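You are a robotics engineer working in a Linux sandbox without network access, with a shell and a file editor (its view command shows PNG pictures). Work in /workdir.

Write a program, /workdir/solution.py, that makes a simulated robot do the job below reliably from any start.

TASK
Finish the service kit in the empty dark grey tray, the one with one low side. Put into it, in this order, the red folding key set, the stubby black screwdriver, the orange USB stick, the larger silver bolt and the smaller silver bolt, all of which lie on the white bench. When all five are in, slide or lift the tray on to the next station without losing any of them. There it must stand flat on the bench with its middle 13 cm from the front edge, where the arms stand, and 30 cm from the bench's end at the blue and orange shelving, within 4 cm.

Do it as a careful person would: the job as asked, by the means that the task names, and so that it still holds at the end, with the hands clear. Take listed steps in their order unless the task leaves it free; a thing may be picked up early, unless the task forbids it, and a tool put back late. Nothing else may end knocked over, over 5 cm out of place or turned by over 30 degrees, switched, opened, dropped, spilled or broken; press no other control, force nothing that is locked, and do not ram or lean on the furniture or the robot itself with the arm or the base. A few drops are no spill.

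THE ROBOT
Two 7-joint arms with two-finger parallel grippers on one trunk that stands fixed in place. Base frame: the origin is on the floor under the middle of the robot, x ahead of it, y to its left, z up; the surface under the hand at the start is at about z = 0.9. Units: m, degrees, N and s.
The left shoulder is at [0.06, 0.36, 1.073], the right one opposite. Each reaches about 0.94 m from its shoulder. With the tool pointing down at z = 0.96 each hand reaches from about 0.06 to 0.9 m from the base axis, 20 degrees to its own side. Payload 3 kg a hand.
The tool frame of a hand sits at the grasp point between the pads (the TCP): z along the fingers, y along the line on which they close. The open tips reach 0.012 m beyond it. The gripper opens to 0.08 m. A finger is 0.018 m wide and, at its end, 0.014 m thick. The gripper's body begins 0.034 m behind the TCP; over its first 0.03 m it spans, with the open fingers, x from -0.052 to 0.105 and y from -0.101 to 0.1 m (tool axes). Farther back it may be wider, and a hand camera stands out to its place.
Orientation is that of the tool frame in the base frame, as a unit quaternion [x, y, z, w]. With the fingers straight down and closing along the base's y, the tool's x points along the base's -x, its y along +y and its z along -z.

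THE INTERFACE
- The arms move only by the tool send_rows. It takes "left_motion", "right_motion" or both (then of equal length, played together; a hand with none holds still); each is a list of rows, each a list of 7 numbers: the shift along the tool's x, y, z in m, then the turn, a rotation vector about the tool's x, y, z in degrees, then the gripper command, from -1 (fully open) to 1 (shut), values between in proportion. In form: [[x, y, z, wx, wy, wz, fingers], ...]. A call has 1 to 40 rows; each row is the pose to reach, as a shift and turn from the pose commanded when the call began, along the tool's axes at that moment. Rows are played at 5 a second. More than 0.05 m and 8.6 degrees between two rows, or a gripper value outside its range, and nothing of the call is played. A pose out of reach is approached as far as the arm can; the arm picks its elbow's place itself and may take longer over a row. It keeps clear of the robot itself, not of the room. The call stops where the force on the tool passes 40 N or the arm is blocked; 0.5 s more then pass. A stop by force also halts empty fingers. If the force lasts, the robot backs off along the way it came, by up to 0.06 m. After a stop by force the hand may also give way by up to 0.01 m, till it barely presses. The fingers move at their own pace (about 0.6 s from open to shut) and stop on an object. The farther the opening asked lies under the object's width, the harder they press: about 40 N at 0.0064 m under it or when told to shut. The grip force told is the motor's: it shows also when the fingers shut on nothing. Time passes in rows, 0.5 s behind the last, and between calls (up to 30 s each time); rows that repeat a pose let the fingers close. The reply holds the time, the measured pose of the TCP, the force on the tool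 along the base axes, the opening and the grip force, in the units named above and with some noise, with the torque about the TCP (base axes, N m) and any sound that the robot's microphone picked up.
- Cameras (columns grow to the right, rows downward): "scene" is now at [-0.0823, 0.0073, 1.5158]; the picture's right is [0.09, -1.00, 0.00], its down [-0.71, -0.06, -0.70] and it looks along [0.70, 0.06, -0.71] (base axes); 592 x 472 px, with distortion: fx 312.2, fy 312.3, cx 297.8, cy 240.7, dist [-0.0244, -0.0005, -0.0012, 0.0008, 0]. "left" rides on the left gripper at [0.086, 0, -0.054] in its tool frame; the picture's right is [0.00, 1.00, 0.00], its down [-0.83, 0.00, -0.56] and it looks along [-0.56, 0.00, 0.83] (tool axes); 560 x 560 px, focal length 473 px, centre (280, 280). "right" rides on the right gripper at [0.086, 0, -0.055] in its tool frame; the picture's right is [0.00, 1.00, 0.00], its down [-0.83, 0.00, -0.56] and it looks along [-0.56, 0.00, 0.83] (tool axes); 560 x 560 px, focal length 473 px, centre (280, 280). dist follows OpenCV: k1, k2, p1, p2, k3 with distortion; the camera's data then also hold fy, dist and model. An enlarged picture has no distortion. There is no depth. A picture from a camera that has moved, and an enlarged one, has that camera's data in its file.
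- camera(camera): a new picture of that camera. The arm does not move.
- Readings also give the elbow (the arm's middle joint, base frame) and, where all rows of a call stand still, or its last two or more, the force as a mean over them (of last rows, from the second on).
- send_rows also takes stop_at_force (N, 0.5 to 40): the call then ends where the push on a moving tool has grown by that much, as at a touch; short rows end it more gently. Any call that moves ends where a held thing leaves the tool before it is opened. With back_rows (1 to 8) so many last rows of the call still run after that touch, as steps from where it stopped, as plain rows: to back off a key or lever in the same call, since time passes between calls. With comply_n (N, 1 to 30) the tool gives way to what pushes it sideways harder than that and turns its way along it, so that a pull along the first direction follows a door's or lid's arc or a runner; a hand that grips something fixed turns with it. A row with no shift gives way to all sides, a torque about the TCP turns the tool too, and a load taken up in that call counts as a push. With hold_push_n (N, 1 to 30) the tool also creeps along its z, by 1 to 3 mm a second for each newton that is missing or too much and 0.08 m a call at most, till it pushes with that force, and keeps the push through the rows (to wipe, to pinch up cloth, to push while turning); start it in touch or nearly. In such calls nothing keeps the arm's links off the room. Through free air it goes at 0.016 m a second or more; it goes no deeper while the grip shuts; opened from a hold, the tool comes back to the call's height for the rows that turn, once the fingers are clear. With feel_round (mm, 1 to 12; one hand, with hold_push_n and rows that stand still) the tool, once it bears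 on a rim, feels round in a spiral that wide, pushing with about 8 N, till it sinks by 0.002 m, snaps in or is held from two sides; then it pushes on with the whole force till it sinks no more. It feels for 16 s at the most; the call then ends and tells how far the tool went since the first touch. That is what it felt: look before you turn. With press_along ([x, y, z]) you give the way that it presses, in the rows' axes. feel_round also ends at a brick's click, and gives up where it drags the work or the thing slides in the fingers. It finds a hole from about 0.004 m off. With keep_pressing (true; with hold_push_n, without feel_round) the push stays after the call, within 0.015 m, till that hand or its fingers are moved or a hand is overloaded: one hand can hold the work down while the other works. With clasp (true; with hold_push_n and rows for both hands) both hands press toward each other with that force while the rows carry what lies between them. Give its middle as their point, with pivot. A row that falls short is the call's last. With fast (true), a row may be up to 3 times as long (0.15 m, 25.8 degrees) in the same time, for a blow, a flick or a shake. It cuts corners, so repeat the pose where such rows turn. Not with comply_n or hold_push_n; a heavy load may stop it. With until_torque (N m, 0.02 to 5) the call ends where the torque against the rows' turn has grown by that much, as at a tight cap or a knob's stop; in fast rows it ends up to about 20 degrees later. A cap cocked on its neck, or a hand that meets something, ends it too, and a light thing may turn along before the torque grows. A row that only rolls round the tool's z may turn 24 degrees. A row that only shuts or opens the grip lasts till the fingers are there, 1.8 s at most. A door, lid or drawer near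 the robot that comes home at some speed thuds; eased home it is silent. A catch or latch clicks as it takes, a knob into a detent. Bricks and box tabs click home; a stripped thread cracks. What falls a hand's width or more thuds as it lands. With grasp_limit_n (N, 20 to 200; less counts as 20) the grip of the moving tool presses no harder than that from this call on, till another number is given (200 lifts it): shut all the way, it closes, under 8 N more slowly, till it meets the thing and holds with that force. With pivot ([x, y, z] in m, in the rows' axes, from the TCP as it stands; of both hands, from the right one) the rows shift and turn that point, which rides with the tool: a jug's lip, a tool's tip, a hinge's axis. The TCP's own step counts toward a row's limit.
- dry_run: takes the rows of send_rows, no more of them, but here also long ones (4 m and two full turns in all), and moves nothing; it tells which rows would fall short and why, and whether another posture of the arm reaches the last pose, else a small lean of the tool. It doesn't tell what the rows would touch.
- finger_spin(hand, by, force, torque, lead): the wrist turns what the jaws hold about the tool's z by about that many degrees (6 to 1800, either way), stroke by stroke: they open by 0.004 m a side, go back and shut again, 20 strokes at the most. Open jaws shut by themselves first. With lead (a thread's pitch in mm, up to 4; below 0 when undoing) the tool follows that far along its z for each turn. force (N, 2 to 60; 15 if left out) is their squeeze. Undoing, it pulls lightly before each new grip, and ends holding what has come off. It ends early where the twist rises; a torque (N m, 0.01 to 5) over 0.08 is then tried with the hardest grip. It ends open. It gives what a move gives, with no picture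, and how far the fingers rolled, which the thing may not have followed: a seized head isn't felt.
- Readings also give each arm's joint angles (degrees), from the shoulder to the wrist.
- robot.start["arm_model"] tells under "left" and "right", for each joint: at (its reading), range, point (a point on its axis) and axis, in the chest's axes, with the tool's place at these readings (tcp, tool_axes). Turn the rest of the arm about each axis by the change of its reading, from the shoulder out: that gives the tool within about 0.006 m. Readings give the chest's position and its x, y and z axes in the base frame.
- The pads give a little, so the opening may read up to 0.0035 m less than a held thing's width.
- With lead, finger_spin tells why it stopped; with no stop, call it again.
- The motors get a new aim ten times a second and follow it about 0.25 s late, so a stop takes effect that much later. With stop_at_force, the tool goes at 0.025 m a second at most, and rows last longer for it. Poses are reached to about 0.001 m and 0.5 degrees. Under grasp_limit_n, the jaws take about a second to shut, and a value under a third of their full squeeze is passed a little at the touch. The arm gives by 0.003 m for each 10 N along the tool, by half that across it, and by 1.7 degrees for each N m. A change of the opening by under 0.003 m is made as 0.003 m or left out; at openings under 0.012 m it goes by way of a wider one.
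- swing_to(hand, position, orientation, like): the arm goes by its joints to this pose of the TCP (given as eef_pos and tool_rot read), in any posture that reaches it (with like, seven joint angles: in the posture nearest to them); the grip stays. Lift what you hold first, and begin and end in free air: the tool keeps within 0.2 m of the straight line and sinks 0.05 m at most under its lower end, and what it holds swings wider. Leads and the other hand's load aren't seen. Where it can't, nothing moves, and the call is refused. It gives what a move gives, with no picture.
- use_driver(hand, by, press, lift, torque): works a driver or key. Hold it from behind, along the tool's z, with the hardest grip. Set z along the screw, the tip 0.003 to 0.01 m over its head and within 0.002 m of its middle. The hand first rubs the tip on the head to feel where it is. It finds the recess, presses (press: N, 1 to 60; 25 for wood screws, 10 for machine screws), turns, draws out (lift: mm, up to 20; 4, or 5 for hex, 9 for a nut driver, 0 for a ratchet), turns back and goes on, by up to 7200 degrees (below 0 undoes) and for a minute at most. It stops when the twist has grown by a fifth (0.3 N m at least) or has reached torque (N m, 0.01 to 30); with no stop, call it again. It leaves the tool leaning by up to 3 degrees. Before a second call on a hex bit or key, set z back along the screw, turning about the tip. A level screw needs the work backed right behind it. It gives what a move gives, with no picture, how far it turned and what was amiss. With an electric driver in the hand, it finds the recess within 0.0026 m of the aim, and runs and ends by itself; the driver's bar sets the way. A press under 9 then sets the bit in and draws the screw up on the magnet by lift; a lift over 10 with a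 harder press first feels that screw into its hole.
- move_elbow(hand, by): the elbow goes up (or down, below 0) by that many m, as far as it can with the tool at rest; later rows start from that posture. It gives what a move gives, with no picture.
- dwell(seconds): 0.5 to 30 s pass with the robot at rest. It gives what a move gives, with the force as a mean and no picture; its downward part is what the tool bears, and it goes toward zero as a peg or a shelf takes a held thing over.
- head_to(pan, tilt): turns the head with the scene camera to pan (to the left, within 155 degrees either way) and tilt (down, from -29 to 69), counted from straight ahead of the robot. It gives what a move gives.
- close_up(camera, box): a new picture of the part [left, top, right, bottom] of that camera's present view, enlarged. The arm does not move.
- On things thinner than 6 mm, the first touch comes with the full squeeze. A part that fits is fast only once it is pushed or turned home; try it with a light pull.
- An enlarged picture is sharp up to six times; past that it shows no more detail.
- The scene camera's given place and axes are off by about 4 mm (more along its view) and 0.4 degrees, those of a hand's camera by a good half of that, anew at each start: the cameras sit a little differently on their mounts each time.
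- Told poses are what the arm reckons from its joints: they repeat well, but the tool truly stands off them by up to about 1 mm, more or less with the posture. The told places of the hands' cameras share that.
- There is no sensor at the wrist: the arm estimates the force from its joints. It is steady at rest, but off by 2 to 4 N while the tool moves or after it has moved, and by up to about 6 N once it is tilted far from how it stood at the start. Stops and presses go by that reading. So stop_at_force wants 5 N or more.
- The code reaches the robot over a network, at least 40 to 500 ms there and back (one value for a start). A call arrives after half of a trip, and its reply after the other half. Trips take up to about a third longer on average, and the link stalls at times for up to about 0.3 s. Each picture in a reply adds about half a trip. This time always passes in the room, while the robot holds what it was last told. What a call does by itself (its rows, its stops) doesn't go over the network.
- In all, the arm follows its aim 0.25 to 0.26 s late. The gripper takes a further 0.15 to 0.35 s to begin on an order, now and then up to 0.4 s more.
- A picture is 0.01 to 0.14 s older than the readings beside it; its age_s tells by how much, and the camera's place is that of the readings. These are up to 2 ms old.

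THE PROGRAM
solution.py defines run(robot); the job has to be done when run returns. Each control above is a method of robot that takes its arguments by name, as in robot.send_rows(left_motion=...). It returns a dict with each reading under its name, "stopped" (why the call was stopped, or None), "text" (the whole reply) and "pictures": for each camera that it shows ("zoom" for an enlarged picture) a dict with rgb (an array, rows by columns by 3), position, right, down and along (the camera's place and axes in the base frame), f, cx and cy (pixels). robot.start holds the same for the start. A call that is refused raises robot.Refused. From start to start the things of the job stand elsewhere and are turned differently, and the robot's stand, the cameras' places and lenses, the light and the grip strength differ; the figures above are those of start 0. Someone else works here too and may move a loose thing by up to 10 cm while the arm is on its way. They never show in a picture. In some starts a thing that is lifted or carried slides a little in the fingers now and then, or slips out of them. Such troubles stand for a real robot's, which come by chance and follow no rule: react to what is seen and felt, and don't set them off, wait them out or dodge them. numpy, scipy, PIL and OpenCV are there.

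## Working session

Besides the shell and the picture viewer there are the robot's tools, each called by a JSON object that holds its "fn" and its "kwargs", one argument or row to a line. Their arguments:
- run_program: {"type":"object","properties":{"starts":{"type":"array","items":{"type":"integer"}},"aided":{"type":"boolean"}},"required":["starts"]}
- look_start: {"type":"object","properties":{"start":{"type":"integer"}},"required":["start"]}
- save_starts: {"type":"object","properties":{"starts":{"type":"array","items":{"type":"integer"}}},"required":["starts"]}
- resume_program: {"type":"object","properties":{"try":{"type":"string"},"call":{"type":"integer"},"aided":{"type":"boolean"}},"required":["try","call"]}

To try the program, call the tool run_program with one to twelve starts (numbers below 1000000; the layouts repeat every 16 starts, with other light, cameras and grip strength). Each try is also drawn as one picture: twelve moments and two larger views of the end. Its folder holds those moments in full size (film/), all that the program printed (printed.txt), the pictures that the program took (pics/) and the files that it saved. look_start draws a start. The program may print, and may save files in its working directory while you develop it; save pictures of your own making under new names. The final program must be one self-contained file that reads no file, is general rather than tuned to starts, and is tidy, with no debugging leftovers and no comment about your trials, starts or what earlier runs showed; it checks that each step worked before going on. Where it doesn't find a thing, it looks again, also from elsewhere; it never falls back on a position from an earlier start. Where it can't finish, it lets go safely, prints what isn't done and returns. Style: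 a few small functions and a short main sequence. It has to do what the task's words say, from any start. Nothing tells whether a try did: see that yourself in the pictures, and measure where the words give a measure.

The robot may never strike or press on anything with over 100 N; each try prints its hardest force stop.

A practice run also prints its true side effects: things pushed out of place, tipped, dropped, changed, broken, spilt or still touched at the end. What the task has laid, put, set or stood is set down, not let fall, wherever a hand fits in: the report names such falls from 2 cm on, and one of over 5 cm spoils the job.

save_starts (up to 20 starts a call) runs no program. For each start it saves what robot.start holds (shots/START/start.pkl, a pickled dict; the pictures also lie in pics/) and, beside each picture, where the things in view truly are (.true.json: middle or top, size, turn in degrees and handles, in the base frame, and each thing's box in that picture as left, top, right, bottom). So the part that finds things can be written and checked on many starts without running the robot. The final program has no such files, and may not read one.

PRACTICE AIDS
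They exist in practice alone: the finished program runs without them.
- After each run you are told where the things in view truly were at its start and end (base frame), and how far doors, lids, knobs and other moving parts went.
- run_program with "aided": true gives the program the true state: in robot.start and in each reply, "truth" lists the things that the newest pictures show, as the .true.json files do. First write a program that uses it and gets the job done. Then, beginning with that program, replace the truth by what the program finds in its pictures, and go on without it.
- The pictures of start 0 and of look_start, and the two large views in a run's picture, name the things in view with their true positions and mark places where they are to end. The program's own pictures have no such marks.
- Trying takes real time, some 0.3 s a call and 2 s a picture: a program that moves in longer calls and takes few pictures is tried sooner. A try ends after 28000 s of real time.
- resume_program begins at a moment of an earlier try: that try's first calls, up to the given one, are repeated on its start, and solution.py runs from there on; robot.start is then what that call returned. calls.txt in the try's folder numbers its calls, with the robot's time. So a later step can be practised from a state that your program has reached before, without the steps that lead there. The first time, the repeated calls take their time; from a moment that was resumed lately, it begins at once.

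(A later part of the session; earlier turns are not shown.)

```bash
cd /workdir && cmp solution.py dev/main.py && cmp solution.py dev/main_v016.py && wc solution.py && sed -n 1,420p solution.py
```

```text
  819  5340 41960 solution.py
"""Pack five things into the grey tray, then slide the tray on to the next station.

The hand cameras find each thing by fitting its outline. Grasps and places are chosen on a height map.
Lengths are in m and angles in rad. A pose is (x, y, yaw) on the bench; heights count from the bench top.
"""
from dataclasses import dataclass
from itertools import groupby, product

import cv2
import numpy as np
from scipy.spatial.transform import Rotation

MM, DEG = 0.001, np.pi / 180
BENCH_Z = 0.9
STATION = (0.13, -0.30)                 # from the bench's front corner at the shelving
FLOOR = 2.5 * MM                        # the tray's floor
INNER = np.array([67.5, 56.5]) * MM     # half the tray's inside
TIP = 12 * MM                           # fingertips beyond the TCP
CAMERA = (0.086, 0, -0.054)             # in the tool frame
CARRY, HOVER = 46 * MM, 85 * MM         # a carried thing's underside, the TCP before a grasp
SPAN = 0.78                             # an upright hand's reach from the shoulder
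SURE = 0.8                              # the least score of a sighting
MARGINS = (1, 3, 5, 7)                  # clearances in mm, and what each weighs with the planners
WEIGHTS = np.array([0.54, 0.32, 0.09, 0.05])
MAP_ORIGIN, MAP_SHAPE = np.array([0.2, -0.9]), (900, 1700)      # the height map has 1 mm cells


class GiveUp(Exception):
    """The job cannot be finished."""


# ---- things

@dataclass(eq=False)
class Thing:
    """A shape model and where the thing was last seen. The lists are in mm and degrees, in the thing's own axes."""
    name: str
    paint: str          # what tells it from its surroundings
    parts: list         # u0, u1, v0, v1, z0, z1, mirrored in v; the first is the main body
    holds: list         # u, v, turn and width of each grasp, the best first
    tips: tuple         # height of the fingertips in a grasp, and how much higher still holds
    spot: tuple = ()    # u, |v| and turn of its place in the tray
    bevel: float = 0    # above 0 for parts that are round about u
    pose: np.ndarray = None
    base: float = 0.0
    seen: bool = False  # in the latest look

    def __post_init__(self):
        self.parts = np.array([(u0, u1, *sides, z0, z1) for u0, u1, v0, v1, z0, z1 in self.parts
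                               for sides in ([(v0, v1), (-v1, -v0)] if v0 else [(-v1, v1)])]) * MM
        self.size = abs(self.parts[:, :2]).max()
        self.outline = np.vstack([corners(*part[:4]) for part in self.parts])


def make_things():
    tray = Thing('tray', 'grey', [(-69.5, 69.5, 0, 58.5, 0, 2.5), (-69.5, -67.5, 0, 58.5, 0, 32), (67.5, 69.5, 0, 58.5, 0, 11.5),
                                  (-69.5, 39, 56.5, 58.5, 0, 32), (39, 69.5, 56.5, 58.5, 0, 11.5)],
                 [(-68.5, 0, 90, 10), (-5, 57.5, 0, 10), (-5, -57.5, 0, 10)], (21, 5))
    kit = [Thing('key set', 'red', [(-47.5, 47.5, 0, 13, 0, 2), (-47.5, 47.5, 11, 13.5, 0, 16), (-40, 53.5, 0, 9, 9, 14)],
                 [(0, 0, 0, 27), (-15, 0, 0, 27), (15, 0, 0, 27)], (3, 7), (-20, 0, 90)),
           Thing('screwdriver', 'black', [(-25, 25, 0, 13.5, 2.5, 29.5), (-25, 9.5, 0, 17, 0, 33), (25, 64, 0, 2.7, 13, 18.5)],
                 [(-7, 0, 0, 34), (-2, 0, 0, 34)], (10, 4), (45, 20, 90), bevel=5),
           Thing('USB stick', 'orange', [(-20.2, 20.2, 0, 8.6, 0.5, 7.5), (20.2, 33, 0, 6, 2, 6)],
                 [(0, 0, 0, 18), (9, 0, 0, 18), (-9, 0, 0, 18), (6.5, 0, 90, 54)], (1.5, 4), (-9, 0, 0)),
           Thing('larger bolt', 'metal', [(-15.2, 15.2, 0, 4, 1, 9), (-15.2, -9.8, 0, 7, 0, 12.5)],
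                 [(-8, 0, 0, 15), (-15, 0, 0, 15), (0, 0, 90, 31)], (1.5, 3), (-4, 35, 90), bevel=0.3),
           Thing('smaller bolt', 'metal', [(-12, 12, 0, 3, 0.7, 6.7), (-12, -8, 0, 5.4, 0, 9.6)],
                 [(-5.5, 0, 0, 11.5), (-12, 0, 0, 11.5), (0, 0, 90, 25)], (1.5, 2.5), (-4, 35, 90), bevel=0.3)]
    return tray, kit


# ---- geometry

def spin(xy, yaw):
    xy, c, s = np.asarray(xy, float), np.cos(yaw), np.sin(yaw)
    return np.stack([c * xy[..., 0] - s * xy[..., 1], s * xy[..., 0] + c * xy[..., 1]], -1)


def to_world(pose, xy):
    return spin(xy, pose[2]) + pose[:2]


def to_local(pose, xy):
    return spin(np.asarray(xy) - pose[:2], -pose[2])


def compose(frame, pose):
    return np.array([*to_world(frame, pose[:2]), frame[2] + pose[2]])


def at_height(xy, z):
    return np.concatenate([xy, np.zeros(np.shape(xy)[:-1] + (1,)) + z], -1)


def place(poses, points):
    """A thing's points (n, 3) in the base frame, for one pose or for each of many."""
    poses = np.asarray(poses)[..., None, :]
    return at_height(spin(points[:, :2], poses[..., 2]) + poses[..., :2], points[:, 2:])


def wrap(angle):
    return (angle + np.pi) % (2 * np.pi) - np.pi


def length(vectors):
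    return np.linalg.norm(vectors, axis=-1)


def mesh(*axes):
    return np.stack(np.meshgrid(*axes, indexing='ij'), -1)


def grid(*axes):
    return mesh(*axes).reshape(-1, len(axes))


def corners(u0, u1, v0, v1):
    return np.array([(u0, v0), (u1, v0), (u1, v1), (u0, v1)])


def cell_of(points):
    cell = np.clip(np.int32(np.round((points[..., :2] - MAP_ORIGIN) / MM)), 0, np.array(MAP_SHAPE) - 1)
    return cell[..., 0], cell[..., 1]


def footprint(pose, polygon, height):
    """A map that is that high within a convex polygon."""
    cells = np.int32(np.round((to_world(pose, polygon) - MAP_ORIGIN) / MM))
    return cv2.fillConvexPoly(np.zeros(MAP_SHAPE, np.float32), cells[:, ::-1].copy(), height)


def solids(thing):
    """The corner points of each of a thing's parts."""
    section = spin((1, 0), np.arange(12) * 30 * DEG) if thing.bevel else corners(-1, 1, -1, 1)
    for u0, u1, v0, v1, z0, z1 in thing.parts:
        middle, half = np.array([v0 + v1, z0 + z1 + 2 * thing.base]) / 2, np.array([v1 - v0, z1 - z0]) / 2
        cut = min(thing.bevel * MM, half[0] / 2)
        yield np.array([(u, *(middle + point * (half - less))) for point in section
                        for u, less in ((u0, cut), (u0 + cut, 0), (u1 - cut, 0), (u1, cut))])


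def tool_rotation(yaw, lean=0.0, roll=0.0):
    return Rotation.from_euler('ZYX', [yaw, np.pi + lean, roll])


# ---- seeing

def ramp(values, low, high):
    return np.float32(np.clip((values - low) / (high - low), 0, 1))


def blurred(image, sigma):
    return cv2.GaussianBlur(image, (0, 0), sigma)


def morph(image, operation, size):
    return cv2.morphologyEx(np.float32(image), operation, np.ones((int(size) | 1,) * 2))


def sample(image, pixels):
    return cv2.remap(image, np.float32(pixels), None, cv2.INTER_LINEAR)


def remembered(method):
    """Work out a view's image only once for each argument."""
    def recall(view, argument):
        if (method, argument) not in view.memory:
            view.memory[method, argument] = method(view, argument)
        return view.memory[method, argument]
    return recall


class View:
    """A hand camera's picture in white-balanced log colours, with its projection."""

    def __init__(self, picture, opening):
        rgb = blurred(np.float32(picture['rgb']), 0.7) + 8
        self.colour = np.float32(np.log(rgb / np.percentile(rgb, 90, axis=(0, 1))))
        self.dark = -self.colour.mean(-1)
        self.origin = np.array(picture['position']) - (0, 0, BENCH_Z)
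        self.axes = np.array([picture[axis] for axis in ('right', 'down', 'along')])
        self.focal, self.centre = picture['f'], np.array([picture['cx'], picture['cy']]) - 0.5
        self.scale = self.focal / self.origin[2]
        down, right = np.moveaxis(mesh(*map(np.arange, self.dark.shape)) - self.centre[::-1], -1, 0) / self.focal
        self.clear = np.float32((down < 0.24) | (abs(right) < 4.6 * opening - 0.04))      # not behind a finger
        self.memory = {}

    def project(self, points):
        seen = (points - self.origin) @ self.axes.T
        return seen[..., :2] / np.maximum(seen[..., 2:], 0.01) * self.focal + self.centre

    def overhead(self, image, corner, cell, shape, height):
        """An image laid onto a level grid whose rows count along x and whose columns count along y."""
        points = at_height(self.origin[:2] + corners(-0.05, 0.05, -0.05, 0.05), height)
        cells = np.float32((points[:, :2] - corner) / cell)[:, ::-1].copy()
        warp = cv2.getPerspectiveTransform(cells, np.float32(self.project(points)))
        return cv2.warpPerspective(np.float32(image), warp, shape[::-1], flags=cv2.INTER_LINEAR | cv2.WARP_INVERSE_MAP)

    @remembered
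    def edges(self, blur):
        """Edge directions as doubled angles, of length 1 where there is contrast."""
        smooth = blurred(self.colour, 0.7 * blur)
        slope = (cv2.Sobel(smooth, -1, 1, 0) + 1j * cv2.Sobel(smooth, -1, 0, 1)) * blur / 8
        field = (slope ** 2).mean(-1) / ((abs(slope) ** 2).mean(-1) + 0.04 ** 2)
        return np.float32(np.dstack([field.real, field.imag]))

    @remembered
    def paint(self, kind):
        """How much each pixel looks like a kind of surface, from 0 to 1."""
        red, green, blue = np.moveaxis(self.colour, -1, 0)
        warmth = blurred(red - blue, 1.2)       # the tray's grey is bluish, the screwdriver's black brownish
        if kind == 'white':
            return ramp(self.dark, 0.5, 0.15)
        if kind == 'grey':
            return ramp(self.dark, 0.2, 0.45) * ramp(warmth, 0, -0.035)
        if kind == 'black':
            return ramp(self.dark, 0.6, 1) * ramp(warmth, -0.045, -0.01) * ramp(warmth, 0.3, 0.18)
        if kind == 'red':
            return morph(ramp(red - green - 2 * abs(green - blue), 0.1, 0.3), cv2.MORPH_CLOSE, 10 * MM * self.scale)
        if kind == 'orange':
            return ramp(np.minimum(red - green, green - blue), 0.2, 0.35)
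        blur = max(1, 0.45 * MM * self.scale)       # metal shows as fine detail, which soft shadows lack
        detail = blurred(abs(blurred(self.dark, 0.6 * blur) - blurred(self.dark, 1.8 * blur)), blur)
        grain = np.percentile(detail, 40) * np.exp(0.6 * np.maximum(blurred(self.dark, 3 * blur), 0))
        return morph(ramp(detail - 1.5 * grain, 0.006, 0.02), cv2.MORPH_CLOSE, 4.4 * MM * self.scale)

    def uncovered(self, things, margin, floor=False):
        """Which pixels are neither behind a finger nor near one of the things; the tray's floor counts only if asked."""
        mask = self.clear.copy()
        for thing in things:
            for solid in list(solids(thing))[thing.name == 'tray' and not floor:]:
                hull = cv2.convexHull(np.int32(self.project(place(thing.pose, solid))))
                cv2.fillConvexPoly(mask, hull, 0)
                cv2.polylines(mask, [hull], True, 0, int(2 * (margin + thing.bevel * MM) * self.scale))
        return mask

    def match(self, kind, poses, points, normals, blur):
        """Score outlines from 0 to 2: edges along them, and the paint inside but not outside."""
        pixels, paint, blur = self.project(place(poses, points)), self.paint(kind), max(1, blur * self.scale)
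        doubled = np.column_stack([normals[:, 0] ** 2 - normals[:, 1] ** 2, 2 * normals.prod(1)])
        edge = (sample(self.edges(round(1.5 ** round(np.log(blur) / np.log(1.5)))), pixels) * doubled).sum(-1)
        step = sample(paint, pixels - normals * (blur + 1)) - sample(paint, pixels + normals * (3 * blur + 1))
        return (edge + step).mean(-1)


def silhouette(view, thing, pose):
    """Points on a thing's outline as the camera sees it, and their outward normals in the picture."""
    points, normals, hulls = [], [], []
    for solid in solids(thing):
        solid = solid[cv2.convexHull(np.float32(view.project(place(pose, solid))), returnPoints=False)[:, 0]]
        hull = view.project(place(pose, solid))
        sides = np.roll(hull, -1, 0) - hull
        outward, ends = sides[:, ::-1] * (1, -1) / length(sides)[:, None], np.append(0, length(sides).cumsum())
        at = np.interp(np.arange(0.5, ends[-1], min(thing.size / 14, 3 * MM) * view.scale), ends, range(len(ends)))
        side, share = np.int32(at), at[:, None] % 1
        points.append(solid[side] * (1 - share) + np.roll(solid, -1, 0)[side] * share)
        normals.append(outward[side])
        hulls.append((hull, outward))
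    points, normals = np.vstack(points), np.vstack(normals)
    beyond = view.project(place(pose, points)) + 0.5 * normals
    free = np.all([(((beyond[:, None] - hull) * outward).sum(-1) > 0).any(1) for hull, outward in hulls], 0)
    return points[free], normals[free]


def fit(view, thing, pose):
    """Refine a pose from coarse to fine; the score is 0 unless most of the outline is in view."""
    if (abs(view.project(at_height(pose[:2], 0)) - view.centre) > view.centre).any():
        return 0, pose
    steps = grid(*[np.arange(-3, 4) / 2] * 3) * (1, 1, 1 / thing.size)
    for scale in np.geomspace(thing.size / 9, max(thing.size / 70, 0.5 * MM), 5):
        points, normals = silhouette(view, thing, pose)
        seen = sample(view.clear, view.project(place([pose], points)))[0] > 0.99
        if seen.mean() < 0.75:
            return 0, pose
        poses = pose + steps * scale
        scores = view.match(thing.paint, poses, points[seen], normals[seen], scale)
        pose = poses[scores.argmax()]
    return scores.max(), pose


def silvery(view, thing, pose, bare):
    """A bolt is neither black nor coloured, and the bare ground is the same all round it, unlike at a mere edge."""
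    points, normals = silhouette(view, thing, pose)
    outline, outward = view.project(place([pose], points)), normals * MM * view.scale
    inside = view.project(place([pose], grid(np.linspace(-0.85, 0.85, 15) * thing.size, np.linspace(-2, 2, 5) * MM, [5 * MM])))
    body = sample(view.colour, inside)[0]
    grey = ramp(np.percentile(-body.mean(1), 85), 1.55, 1.15) * ramp(np.percentile(np.ptp(body, axis=1), 80), 0.25, 0.1)
    ground = sample(view.colour, outline + 4 * outward)[sample(bare, outline + 4 * outward) > 0.5]
    if len(ground) < 0.35 * len(points) or sample(bare, inside).mean() < 0.25:
        return 0
    ground -= np.median(ground, 0)
    even = np.mean((abs(ground.mean(1)) < 0.25) & (np.ptp(ground, axis=1) < 0.1))
    busy = sample(view.paint('metal') * bare, outline + 12 * outward).mean()
    return grey * min(1, 0.25 + even) * (1 - 0.3 * ramp(busy, 0.1, 0.3)) * sample(view.clear, outline + 6 * outward).min()


def candidates(view, thing, bare):
    """Poses where a patch of the thing's paint and size stands out from its surroundings."""
    cell, lonely = (1 * MM, 2) if thing.paint == 'metal' else (2 * MM, 1)
    corner = view.origin[:2] - view.origin[2] * (1 + view.axes[2, :2] / view.axes[2, 2])
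    shape, reach = (int(2 * view.origin[2] / cell),) * 2, int((1.7 * thing.size + 8 * MM) / cell)
    paint = view.overhead(view.paint(thing.paint) * bare, corner, cell, shape, thing.parts[:, 5].max() / 2)
    offsets = mesh(*[np.arange(-reach, reach + 1) * cell] * 2)
    best, yaws = np.zeros_like(paint), np.zeros_like(paint)
    for yaw in np.arange(0, 180, 12) * DEG:
        outside = (abs(spin(offsets, -yaw)) - thing.parts[0, [1, 3]]).max(-1)
        body, ring = np.float32(outside < 0), np.float32((outside > 5 * MM) & (outside < 7 * MM + 0.2 * thing.size))
        scores = cv2.filter2D(paint, -1, body / body.sum() - lonely * ring / ring.sum(), borderType=cv2.BORDER_CONSTANT)
        yaws[scores > best] = yaw
        best = np.maximum(best, scores)
    for _ in range(1 + 2 * lonely):
        _, score, _, (column, row) = cv2.minMaxLoc(best)
        if score < 0.25:
            return
        yield np.array([*corner + (row * cell, column * cell), yaws[row, column]])
        cv2.circle(best, (column, row), int(0.7 * thing.size / cell), 0, cv2.FILLED)


def find_corner(view):
    """The pose of the bench's front corner at the shelving, or None."""
    along = np.arange(10, 160, 8) * MM
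    points = np.vstack([grid([0], -along, [0]), grid(along, [0], [0])])
    normals = np.repeat([(-1, 0, 0), (0, 1, 0)], len(along), 0) @ view.axes[:2].T
    pose = at_height(view.origin[:2], 0)
    for step, count in ((6 * MM, 35), (2 * MM, 5), (0.7 * MM, 5)):
        span = np.arange(-count, count + 1) * step
        poses = pose + grid(span, span, np.arange(-2, 3) * step / 0.15)
        scores = view.match('white', poses, points, normals / length(normals)[:, None], step)
        pose = poses[scores.argmax()]
    return pose if scores.max() > 1.1 else None


def clutter(view, things):
    """A map of cautious heights for whatever else the view shows: large black bodies count as tall."""
    other = np.float32((view.paint('metal') > 0.9) | (view.dark > 0.8) | (np.ptp(view.colour, axis=-1) > 0.25))
    other = morph(other * view.uncovered(things, 10 * MM, floor=True), cv2.MORPH_OPEN, 3)
    tall = morph(morph(other * (view.dark > 0.9), cv2.MORPH_OPEN, 20 * MM * view.scale), cv2.MORPH_DILATE, 0.1 * view.scale)
    return view.overhead(other * (30 + 55 * tall) * MM, MAP_ORIGIN, MM, MAP_SHAPE, 0)


# ---- arms

class Arm:
    """One arm. Its angles are the yaw, lean and roll of the tool, all 0 with the fingers straight down."""

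    def __init__(self, robot, name):
        self.robot, self.name, self.state = robot, name, robot.start
        self.side = 1 if name == 'left' else -1
        self.shoulder = np.add(robot.start['chest position'], robot.start['arm_model'][name]['point'][0]) - (0, 0, BENCH_Z)
        self.opening, self.angles, self.finger_edges = self.width, self.measured_angles(), 0

    @property
    def position(self):
        return np.array(self.state[f'{self.name}_eef_pos']) - (0, 0, BENCH_Z)

    @property
    def rotation(self):
        return Rotation.from_quat(self.state[f'{self.name}_tool_rot'])

    @property
    def width(self):
        return self.state[f'{self.name}_grip_width']

    @property
    def holding(self):
        return self.opening == 0 and self.width > 1 * MM

    def measured_angles(self):
        yaw, lean, roll = (self.rotation * tool_rotation(0).inv()).as_euler('ZYX')
        return self.unwound(self.position, (yaw, lean, -roll))

    def bearing(self, point):
        return np.arctan2(point[1] - self.shoulder[1], point[0] - self.shoulder[0])

    def unwound(self, point, angles):
        """The same angles, with the yaw inside the wrist's range."""
        middle = self.bearing(point) - self.side * 45 * DEG
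        return np.array([middle + wrap(angles[0] - middle), *angles[1:]])

    def twist(self, point, yaw):
        return abs(wrap(yaw - self.bearing(point) + self.side * 5 * DEG))

    def reaches(self, point, angles):
        axis = tool_rotation(*angles).apply((0, 0, 1))
        flange = np.asarray(point) - 0.207 * axis - self.shoulder
        along = flange @ axis
        stretch = np.hypot(length(flange - along * axis) - 0.088, along)
        wrist = self.side * (self.unwound(point, angles)[0] - self.bearing(point))
        return 0.25 < stretch < 0.708 and -190 * DEG < wrist < 100 * DEG

    def move(self, point=None, angles=None, opening=None, step=0.04, rest=1, **options):
        """Go straight to a pose; False if a touch or a slip stopped the move."""
        start, first = self.position, self.measured_angles()
        point = start if point is None else np.asarray(point, float)
        self.angles = self.unwound(point, self.angles if angles is None else angles)
        self.opening = self.opening if opening is None else opening
        count = max(length(point - start) / step, abs(self.angles - first).sum() / (7.5 * DEG))
        shares, grip = np.linspace(0, 1, int(count) + 2)[1:], float(np.clip(1 - self.opening / 0.04, -1, 1))
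        back = self.rotation.inv()
        rows = [[*back.apply(share * (point - start)).tolist(),
                 *(back * tool_rotation(*(first + share * (self.angles - first)))).as_rotvec(degrees=True).tolist(), grip]
                for share in [*shares, *[1] * rest]]
        self.state = self.robot.send_rows(**{f'{self.name}_motion': rows[:40]}, **options)
        if self.state['stopped']:
            return False
        return len(shares) <= 40 or self.move(point, step=step, rest=rest, **options)

    def rise(self, height, **options):
        return self.position[2] > height - 5 * MM or self.move(at_height(self.position[:2], height), **options)

    def lower(self, point):
        """Go down gently; False if something was touched on the way."""
        return self.move(point, step=3 * MM, stop_at_force=7)

    def travel(self, point, angles, opening):
        """Take the empty hand to a pose, turning it nearer the body where the reach demands that."""
        self.rise(HOVER)
        start, first, angles = self.position, self.angles, self.unwound(point, angles)
        if not all(self.reaches(start + s * (point - start), first + s * (angles - first)) for s in np.linspace(0.1, 0.9, 9)):
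            near = at_height(self.shoulder[:2] + spin((0.55, 0), self.bearing((start + point) / 2)), 0.2)
```

```bash
cd /workdir && sed -n 421,1000p solution.py
```

```text
            self.move(near, rest=0)
            self.move(near, angles, rest=0)
        if not self.move(point, angles, opening):
            raise GiveUp(f'the {self.name} arm was stopped in free air')

    def release(self):
        self.move(opening=max(self.width + 6 * MM, 14 * MM), rest=2)
        self.rise(self.position[2] + 0.04, step=0.012, rest=0)

    def look(self):
        """Take a picture; where the open fingertips show in it corrects the camera's place."""
        view = View(self.robot.camera(camera=self.name)['pictures'][self.name], self.width)
        if self.width > 0.079:
            self.finger_edges = self.finger_edges + view.edges(2)[..., 0]
        if np.ndim(self.finger_edges):
            fronts = grid([6], [-50, -48, -46, -44, 44, 46, 48, 50], [12])
            pads = grid([-7, -6, -5, -4], [-40, 40], [12])
            points = self.position + self.rotation.apply(np.vstack([fronts, pads]) * MM)
            across = np.arange(-18, 19) * 0.4 * MM
            shifts = grid(across, across, np.arange(-13, 9) * 1.2 * MM) @ view.axes
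            scores = sample(self.finger_edges, view.project(points - shifts[:, None])) @ np.repeat([-1, 1], 8)
            view.origin += shifts[scores >= scores.max() - 0.08 * abs(scores.max())].mean(0)
        return view


# ---- planning

def hand_points(opening):
    """Points on the lower side of the fingers, their way as they shut, the gripper's body and the camera, in the tool frame."""
    profile = np.array([(-opening / MM / 6, 12), (0, 12), (4.7, 12), (9.3, 12), (14, 12), (16, -3), (21, -15), (26, -24)]) * MM
    fingers = [(x, side * (opening / 2 + y), z) for side in (-1, 1) for x in np.linspace(-9, 9, 5) * MM for y, z in profile]
    way = grid([0], np.arange(-opening / 2, opening / 2, 3 * MM), [TIP])
    body = grid(np.linspace(-32, 32, 3), np.linspace(-102, 102, 13), [-34]) * MM
    return np.vstack([fingers, way, body, grid((-52, 70, 88, 105), (-20, 0, 20), [-36]) * MM])


def underside(thing):
    """Points on the lower side of a thing's parts; round parts rise toward their flanks."""
    return np.array([(u, v, z0 + bool(thing.bevel) * abs(v - (v0 + v1) / 2) * 0.7)
                     for u0, u1, v0, v1, z0, _ in thing.parts
                     for u, v in grid(np.linspace(u0, u1, int((u1 - u0) / (4 * MM)) + 2), np.linspace(v0, v1, 3))])


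class Relief:
    """The heights of everything but one thing, widened by each of the margins."""

    def __init__(self, job, without):
        heights = job.clutter.copy()
        for thing in job.known(without):
            steps = ((1, 0.76), (0.85, 0.9), (0.6, 1)) if thing.bevel else ((1, 1),)        # a round top, as widths and heights
            for (u0, u1, v0, v1, _, top), (wide, high) in product(thing.parts, steps):
                layer = footprint(thing.pose, corners(u0, u1, v0 * wide, v1 * wide), thing.base + top * high)
                np.maximum(heights, layer, out=heights)
        self.layers = np.stack([cv2.dilate(heights, cv2.getStructuringElement(cv2.MORPH_ELLIPSE, (2 * margin + 1,) * 2))
                                for margin in MARGINS])

    def lift(self, points):
        """How far a set of points has to be raised to stay clear, for each margin."""
        rows, columns = cell_of(points)
        return np.maximum((self.layers[:, rows, columns] - points[..., 2]).max(-1), 0)


@dataclass
class Grasp:
    cost: float
    key: tuple
    arm: Arm
    point: np.ndarray
    angles: np.ndarray
    opening: float
    depth: float            # from the TCP down to the thing's underside
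    held: np.ndarray        # the thing's pose under the hand


def plan_grasp(job, thing, aim, tried):
    """The roomiest and most upright grasp, preferably by an arm that also reaches the aim."""
    relief, best = Relief(job, thing), None
    tips, slack = np.array(thing.tips) * MM
    skews, rolls = ((0,), (0,)) if thing is job.tray else ((0, -15, 15), (0, -8, 8, -15, 15))
    for key in product(job.arms, range(len(thing.holds)), (0, 180), skews, (0, -10, 10, -20, 20, -30, 30), rolls):
        arm, rank, flip, skew, lean, roll = key
        u, v, turn, width = thing.holds[rank]
        angles = np.array([thing.pose[2] / DEG + turn + flip + skew, lean, roll]) * DEG
        cost = (1.2 * rank + 0.25 * abs(skew) + 0.15 * abs(lean) + 0.2 * abs(roll) + 4 * tried.count(key)
                + 6 * bool(lean or roll or not job.serves(arm, aim))
                + 1.2 * arm.twist(aim if thing is job.tray else thing.pose, angles[0])
                + 0.3 * abs(wrap(angles - arm.angles)).sum() + 2 * length(thing.pose[:2] - arm.position[:2])) * MM
        if best and cost > best.cost:
            continue
        rotation, opening = tool_rotation(*angles), (width + 12 + 0.3 * abs(skew)) * MM
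        point = at_height(to_world(thing.pose, (u * MM, v * MM)) - rotation.apply((0, 0, TIP / 2))[:2], thing.base + tips + TIP)
        if not (arm.reaches(point, angles) and arm.reaches(at_height(point[:2], HOVER), angles)):
            continue
        lift = relief.lift(point + rotation.apply(hand_points(opening)) - (0, 0, 1.2 * MM))
        cost += WEIGHTS @ lift + 5 * max(lift[0] - slack, 0)
        if not best or cost < best.cost:
            held = compose((0, 0, -(turn + flip) * DEG), (-u * MM, -v * MM, 0))
            held[:2] += spin(rotation.apply((0, 0, TIP / 2))[:2], -angles[0])
            point[2] += min(lift[0], slack)
            best = Grasp(cost, key, arm, point, angles, opening, point[2] - thing.base, held)
    if not best:
        raise GiveUp(f'the {thing.name} is out of reach')
    return best


def plan_slot(job, thing, grasp):
    """The upright hand's pose that sets the held thing down best in the tray, or None if it can't."""
    tray, arm, relief, best = job.tray, grasp.arm, Relief(job, thing), (np.inf, None)
    if grasp.angles[1:].any() or not job.serves(arm, tray.pose[:2]):
        return None
    hand = tool_rotation(0).apply(hand_points(arm.width + 6 * MM)) + (0, 0, grasp.depth)
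    points = np.vstack([place(grasp.held, underside(thing)), hand]) + (0, 0, FLOOR)
    spots = grid(np.arange(-60, 61, 1.5), np.arange(-51, 52, 1.5)) * MM
    spots = spots[length(to_world(tray.pose, spots) - arm.shoulder[:2]) < SPAN]
    for turn in np.arange(0, 360, 15) * DEG:
        yaw = turn - grasp.held[2]
        room = (INNER - abs(spots[:, None] + spin(to_world(grasp.held, thing.outline), yaw))).min((1, 2))
        fits = room > 2 * MM
        if arm.twist(tray.pose, tray.pose[2] + yaw) > 92 * DEG or not fits.any():
            continue
        poses = at_height(to_world(tray.pose, spots[fits]), tray.pose[2] + yaw)
        u, v = (spots[fits] + spin(grasp.held[:2], yaw)).T
        astray = np.hypot(u - thing.spot[0] * MM, abs(v) - thing.spot[1] * MM)
        astray += 2 * thing.size * abs(np.sin(turn - thing.spot[2] * DEG))
        costs = WEIGHTS @ relief.lift(place(poses, points)) + 0.25 * astray + np.maximum(4.5 * MM - room[fits], 0)
        if costs.min() < best[0]:
            best = (costs.min(), poses[costs.argmin()])
    return best[1]


def plan_rest(job, thing, grasp):
    """The hand's pose that sets the held thing down on a free part of the bench between the arms."""
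    arm, relief = grasp.arm, Relief(job, thing)
    spots = grid(job.bench[0] + np.arange(0.1, 0.3, 0.02), np.arange(-0.4, 0.41, 0.02))
    around = at_height(spin(grid(np.arange(0, 0.085, 0.005), [0])[:, None], np.arange(0, 360, 6) * DEG).reshape(-1, 2), 0)
    costs = 20 * relief.lift(at_height(spots, 0)[:, None] + around)[-1] + length(spots - (job.bench[0] + 0.16, 0))
    for spot in spots[costs.argsort()]:
        yaw = grasp.angles[0] + arm.bearing(spot) - arm.bearing(grasp.point)
        if arm.reaches(at_height(spot, HOVER), (yaw, *grasp.angles[1:])):
            return at_height(spot, yaw)
    return at_height(grasp.point[:2], grasp.angles[0])


# ---- the job

class Job:
    def __init__(self, robot):
        self.arms = self.left, self.right = Arm(robot, 'left'), Arm(robot, 'right')
        self.tray, self.kit = make_things()
        self.things = [self.tray, *self.kit]
        self.bench, self.clutter = None, np.zeros(MAP_SHAPE, np.float32)

    def known(self, without=None):
        return [thing for thing in self.things if thing.pose is not None and thing is not without]

    def packed(self, thing):
        """Whether a thing lies within the tray's walls."""
        if thing is self.tray or thing.pose is None or self.tray.pose is None:
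            return False
        return (abs(to_local(self.tray.pose, to_world(thing.pose, thing.outline))) < INNER + 5 * MM).all()

    def free(self, pose):
        """Whether a place is on the bench, within reach and not taken by something else."""
        near = any(length(pose[:2] - arm.shoulder[:2]) < 0.88 for arm in self.arms)
        around = pose[:2] + corners(-1, 1, -1, 1) * 5 * MM
        return near and (to_local(self.bench, around) * (1, -1) > 0).all() and not self.clutter[cell_of(around)].any()

    def serves(self, arm, point):
        """Whether an arm reaches all round a place, or at least better than the other arm."""
        distances = {each: length(point - each.shoulder[:2]) for each in self.arms}
        return distances[arm] <= max(SPAN - 0.04, min(distances.values()))

    def update(self, thing, pose):
        """Note a thing's new pose; the tray takes its contents along."""
        for other in filter(self.packed, self.kit if thing is self.tray else ()):
            other.pose = compose(pose, at_height(to_local(thing.pose, other.pose[:2]), other.pose[2] - thing.pose[2]))
        thing.pose = pose
        thing.base = FLOOR if self.packed(thing) else 0

    def park(self, arm):
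        if arm.side * arm.position[1] < 0.45 or arm.position[2] < 0.2:
            arm.travel(np.array([0.38, arm.side * 0.52, 0.3]), (0, 0, 0), 0.08)

    def use(self, arm):
        self.park(self.right if arm is self.left else self.left)

    def view(self, target, distance, arm=None, yaw=0):
        """Look at a place on the bench from as nearly above it as an arm gets."""
        nearest = self.left if target[1] > 0 else self.right
        sight = CAMERA + distance * np.array([-np.sin(28 * DEG), 0, np.cos(28 * DEG)])
        for (arm, yaw), lean in product([(arm or nearest, yaw), (nearest, nearest.bearing(target))], (28, 14, 0, -15)):
            angles = (yaw, lean * DEG, 0)
            point = at_height(target[:2], 0) - tool_rotation(*angles).apply(sight)
            if arm.reaches(point, angles):
                break
        self.use(arm)
        arm.travel(point, angles, 0.08)
        return arm.look()

    def sightings(self, view, thing, wanted):
        """Scores and poses for a thing: where it was, which is favoured, and all over the view if it is wanted."""
        others = [other for other in self.known(thing) if other.paint != thing.paint or other not in wanted]
        bare, guesses = view.uncovered([] if thing is self.tray else others, 2 * MM), []
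        if thing.pose is not None:
            guesses += product([thing.pose], (0, 180) if thing.paint == 'metal' else (0,))
        if thing in wanted:
            guesses += product(filter(self.free, candidates(view, thing, bare)), range(0, 360, 90 if thing is self.tray else 180))
        for guess, turn in guesses:
            score, pose = fit(view, thing, guess + (0, 0, turn * DEG))
            expected = guess is thing.pose
            if score and thing.paint == 'metal' and not (expected and self.packed(thing)):
                score *= silvery(view, thing, pose, bare)
            yield score + 0.15 * expected, pose

    def study(self, views, wanted):
        """Note where the views show each thing; of things that look alike, the surest sighting is placed first."""
        for _, alike in groupby(self.things, lambda thing: thing.paint):
            alike, placed = list(alike), []
            found = [(*sighting, thing) for thing in alike for view in views for sighting in self.sightings(view, thing, wanted)]
            for score, pose, thing in sorted(found, key=lambda sighting: -sighting[0]):
                taken = any(other is thing or length(other.pose[:2] - pose[:2]) < 8 * MM for other in placed)
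                if score > SURE and not taken:
                    self.update(thing, pose)
                    placed.append(thing)
            for thing in alike:
                thing.seen = thing in placed

    def survey(self, wanted=(), shift=0.0):
        """Look along the bench for its corner, for the wanted and the unknown things and for what stands in the way."""
        views = []
        for x, y in (0.5, 0.55), (0.45, 0.68), (0.45, 0.42):
            if self.bench is None:
                views.append(self.view((x, y), 0.43))
                self.bench = find_corner(views[-1])
        if self.bench is None:
            raise GiveUp("the bench's corner was not found")
        views += [self.view(to_world(self.bench, (0.16 + shift, shift - along)), 0.43) for along in np.arange(0.3, 1.2, 0.2)]
        afresh = len(self.known()) < len(self.things)       # a thing not yet known may have been mapped as clutter
        self.clutter *= not afresh
        self.study(views, self.things if afresh else wanted)
        if afresh:
            inland = footprint(self.bench, corners(0.03, 0.7, -1.6, -0.03), 1)
            self.clutter = inland * np.max([clutter(view, self.known()) for view in views], 0)

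    def find(self, thing, arm=None, yaw=0, also=()):
        """Look closely at a thing; if it doesn't show there, from higher up and then along the whole bench."""
        for attempt in range(4):
            if thing.pose is not None:
                self.study([self.view(thing.pose, 0.19 + 1.2 * thing.size, arm, yaw)], [thing, *also])
                if thing.seen:
                    return True
                expected = thing.pose
                self.study([self.view(expected, 0.36)], [thing])
                if thing.seen and length(thing.pose[:2] - expected[:2]) < 8 * MM:
                    return True
            if attempt < 3 and not thing.seen:
                self.survey([thing], 0.05 * attempt)
        return False

    def insist(self, thing, *how, **more):
        if not self.find(thing, *how, **more):
            raise GiveUp(f'the {thing.name} was not found')

    def holds_other_bolt(self, thing, width):
        """The grip's width tells the bolts apart; if they were mixed up, put that right."""
        bolts = [bolt for bolt in self.kit if bolt.paint == 'metal']
        felt = min(bolts, key=lambda bolt: abs(2 * np.append(bolt.parts[:, 3], bolt.size) - width - 0.7 * MM).min())
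        if thing is not bolts[0] or felt is thing:
            return False
        thing.pose, felt.pose = None, thing.pose
        return True

    def pick(self, thing, aim, tried):
        """Look at a thing once more and grip it; the grasp, or None if that failed."""
        grasp = plan_grasp(self, thing, aim, tried)
        self.insist(thing, grasp.arm, grasp.angles[0])
        if self.packed(thing):
            return None
        grasp = plan_grasp(self, thing, aim, tried)
        arm = grasp.arm
        self.use(arm)
        arm.travel(at_height(grasp.point[:2], HOVER), grasp.angles, grasp.opening)
        if not (arm.move(grasp.point + (0, 0, 36 * MM), step=0.02) and arm.lower(grasp.point)):
            arm.move(arm.position + (0, 0, 1.5 * MM))
        arm.move(opening=0, rest=3)
        if arm.width > (1 if thing is self.tray else 4) * MM and not self.holds_other_bolt(thing, arm.width):
            return grasp
        tried.append(grasp.key)
        arm.move(opening=grasp.opening, rest=2)
        arm.rise(HOVER, step=0.012)
        return None

    def set_down(self, grasp, pose, floor, depth):
        """Carry the held thing, which hangs that deep under the TCP, low to a pose and lower it; False if it slipped out."""
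        arm = grasp.arm
        if arm.rise(depth + CARRY, step=0.012):
            arm.move(at_height(pose[:2], depth + CARRY), (pose[2], *grasp.angles[1:]), step=0.025)
        if arm.holding:
            arrived = length(arm.position[:2] - pose[:2]) < 5 * MM
            arm.lower(at_height(pose[:2] if arrived else arm.position[:2], min(depth, grasp.depth) + floor + 0.5 * MM))
        return arm.holding

    def put(self, thing, grasp):
        """Set the held thing down in the tray; if there is no slot, or it meets something high there, on the bench."""
        arm = grasp.arm
        depth, slot = arm.position[2] - thing.base, plan_slot(self, thing, grasp)
        if slot is None or self.set_down(grasp, slot, FLOOR, depth) and arm.position[2] - depth > FLOOR + 18 * MM:
            self.set_down(grasp, plan_rest(self, thing, grasp), 0, depth)
        if not arm.holding:
            print(f'The {thing.name} slipped out of the fingers.')
        self.update(thing, compose(at_height(arm.position[:2], arm.angles[0]), grasp.held))
        arm.release()

    def pack(self, thing):
        """Pick and put until a look shows the thing in the tray, or nowhere else after it was let go there."""
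        tried = []
        for _ in range(12):
            if thing.pose is None:
                self.insist(thing)
            grasp = self.pick(thing, self.tray.pose[:2], tried)
            if grasp:
                self.put(thing, grasp)
                self.insist(self.tray, grasp.arm, grasp.arm.angles[0], also=[thing])
                if not (thing.seen or self.find(thing)):
                    if (abs(to_local(self.tray.pose, thing.pose[:2])) > INNER).any():
                        raise GiveUp(f'the {thing.name} was lost')
                    return      # in the tray it may stand on end or lie under something
            if self.packed(thing):
                return
        raise GiveUp(f'the {thing.name} could not be put into the tray')

    def make_room(self, thing):
        """Nudge a long thing that lies across the tray toward its high end, with shut fingers."""
        tray, depth = self.tray, FLOOR + TIP + 2.5 * MM
        u, v = to_local(tray.pose, thing.pose[:2])
        start, end = to_world(tray.pose, [(u + 36 * MM, v), (44 * MM - INNER[0], v)])
        arm = min(self.arms, key=lambda arm: length(arm.position[:2] - start))
        yaw = min(tray.pose[2] + np.array([90, -90]) * DEG, key=lambda yaw: arm.twist(start, yaw))
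        across = abs(np.cos(thing.pose[2] - tray.pose[2])) < 0.4
        if not (across and -42 * MM < u < 10 * MM and arm.reaches(at_height(start, depth), (yaw, 0, 0))):
            return
        arm.travel(at_height(start, 0.055), (yaw, 0, 0), 0)
        if arm.lower(at_height(start, depth)):
            arm.move(at_height(end, depth), step=5 * MM)
            arm.move(at_height(end + 0.1 * (start - end), 0.05))
        self.insist(tray, arm, yaw, also=[thing])

    def slide(self):
        """Pinch a high wall of the tray and slide it to the station, as far as an arm reaches at a time."""
        tray, goal, tried = self.tray, to_world(self.bench, STATION), []
        for _ in range(8):
            if length(goal - tray.pose[:2]) < 0.012:
                return
            grasp = self.pick(tray, goal, tried)
            if grasp:
                arm, start, way = grasp.arm, grasp.arm.position, at_height(goal - tray.pose[:2], 0)
                share = max((s for s in np.linspace(0, 1, 21) if arm.reaches(start + s * way, grasp.angles)), default=0)
                arm.move(start + share * way, step=0.012)
                self.update(tray, tray.pose + at_height((arm.position - start)[:2], 0))
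                arm.release()
                self.insist(tray, arm, arm.angles[0], also=self.kit)
        raise GiveUp('the tray could not be moved to the station')

    def check(self):
        """Put back whatever is no longer in the tray; the names of the things that show nowhere."""
        hidden = []
        for thing in self.kit:
            if not (thing.seen or self.find(thing)):
                hidden.append(thing.name)
            elif not self.packed(thing):
                self.pack(thing)
        return hidden

    def let_go(self):
        for arm in self.arms:
            if arm.holding:
                arm.lower(at_height(arm.position[:2], TIP + 2 * MM))
                arm.release()
            arm.rise(0.15)


def run(robot):
    job = Job(robot)
    try:
        job.survey()
        job.insist(job.tray)
        for thing in job.kit:
            job.pack(thing)
            if thing is job.kit[0]:
                job.make_room(thing)
        job.check()
        job.slide()
        hidden = ', '.join(job.check())
        contents = f'Let go in it but not seen there: {hidden}.' if hidden else 'All five things are in it.'
        print(f'The tray is at the station. {contents}')
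    except (GiveUp, robot.Refused) as trouble:
        missing = ', '.join(thing.name for thing in job.kit if not job.packed(thing)) or 'nothing'
        print(f'Not done: {trouble}. Not in the tray: {missing}. The tray may not be at the station.')
        job.let_go()
```

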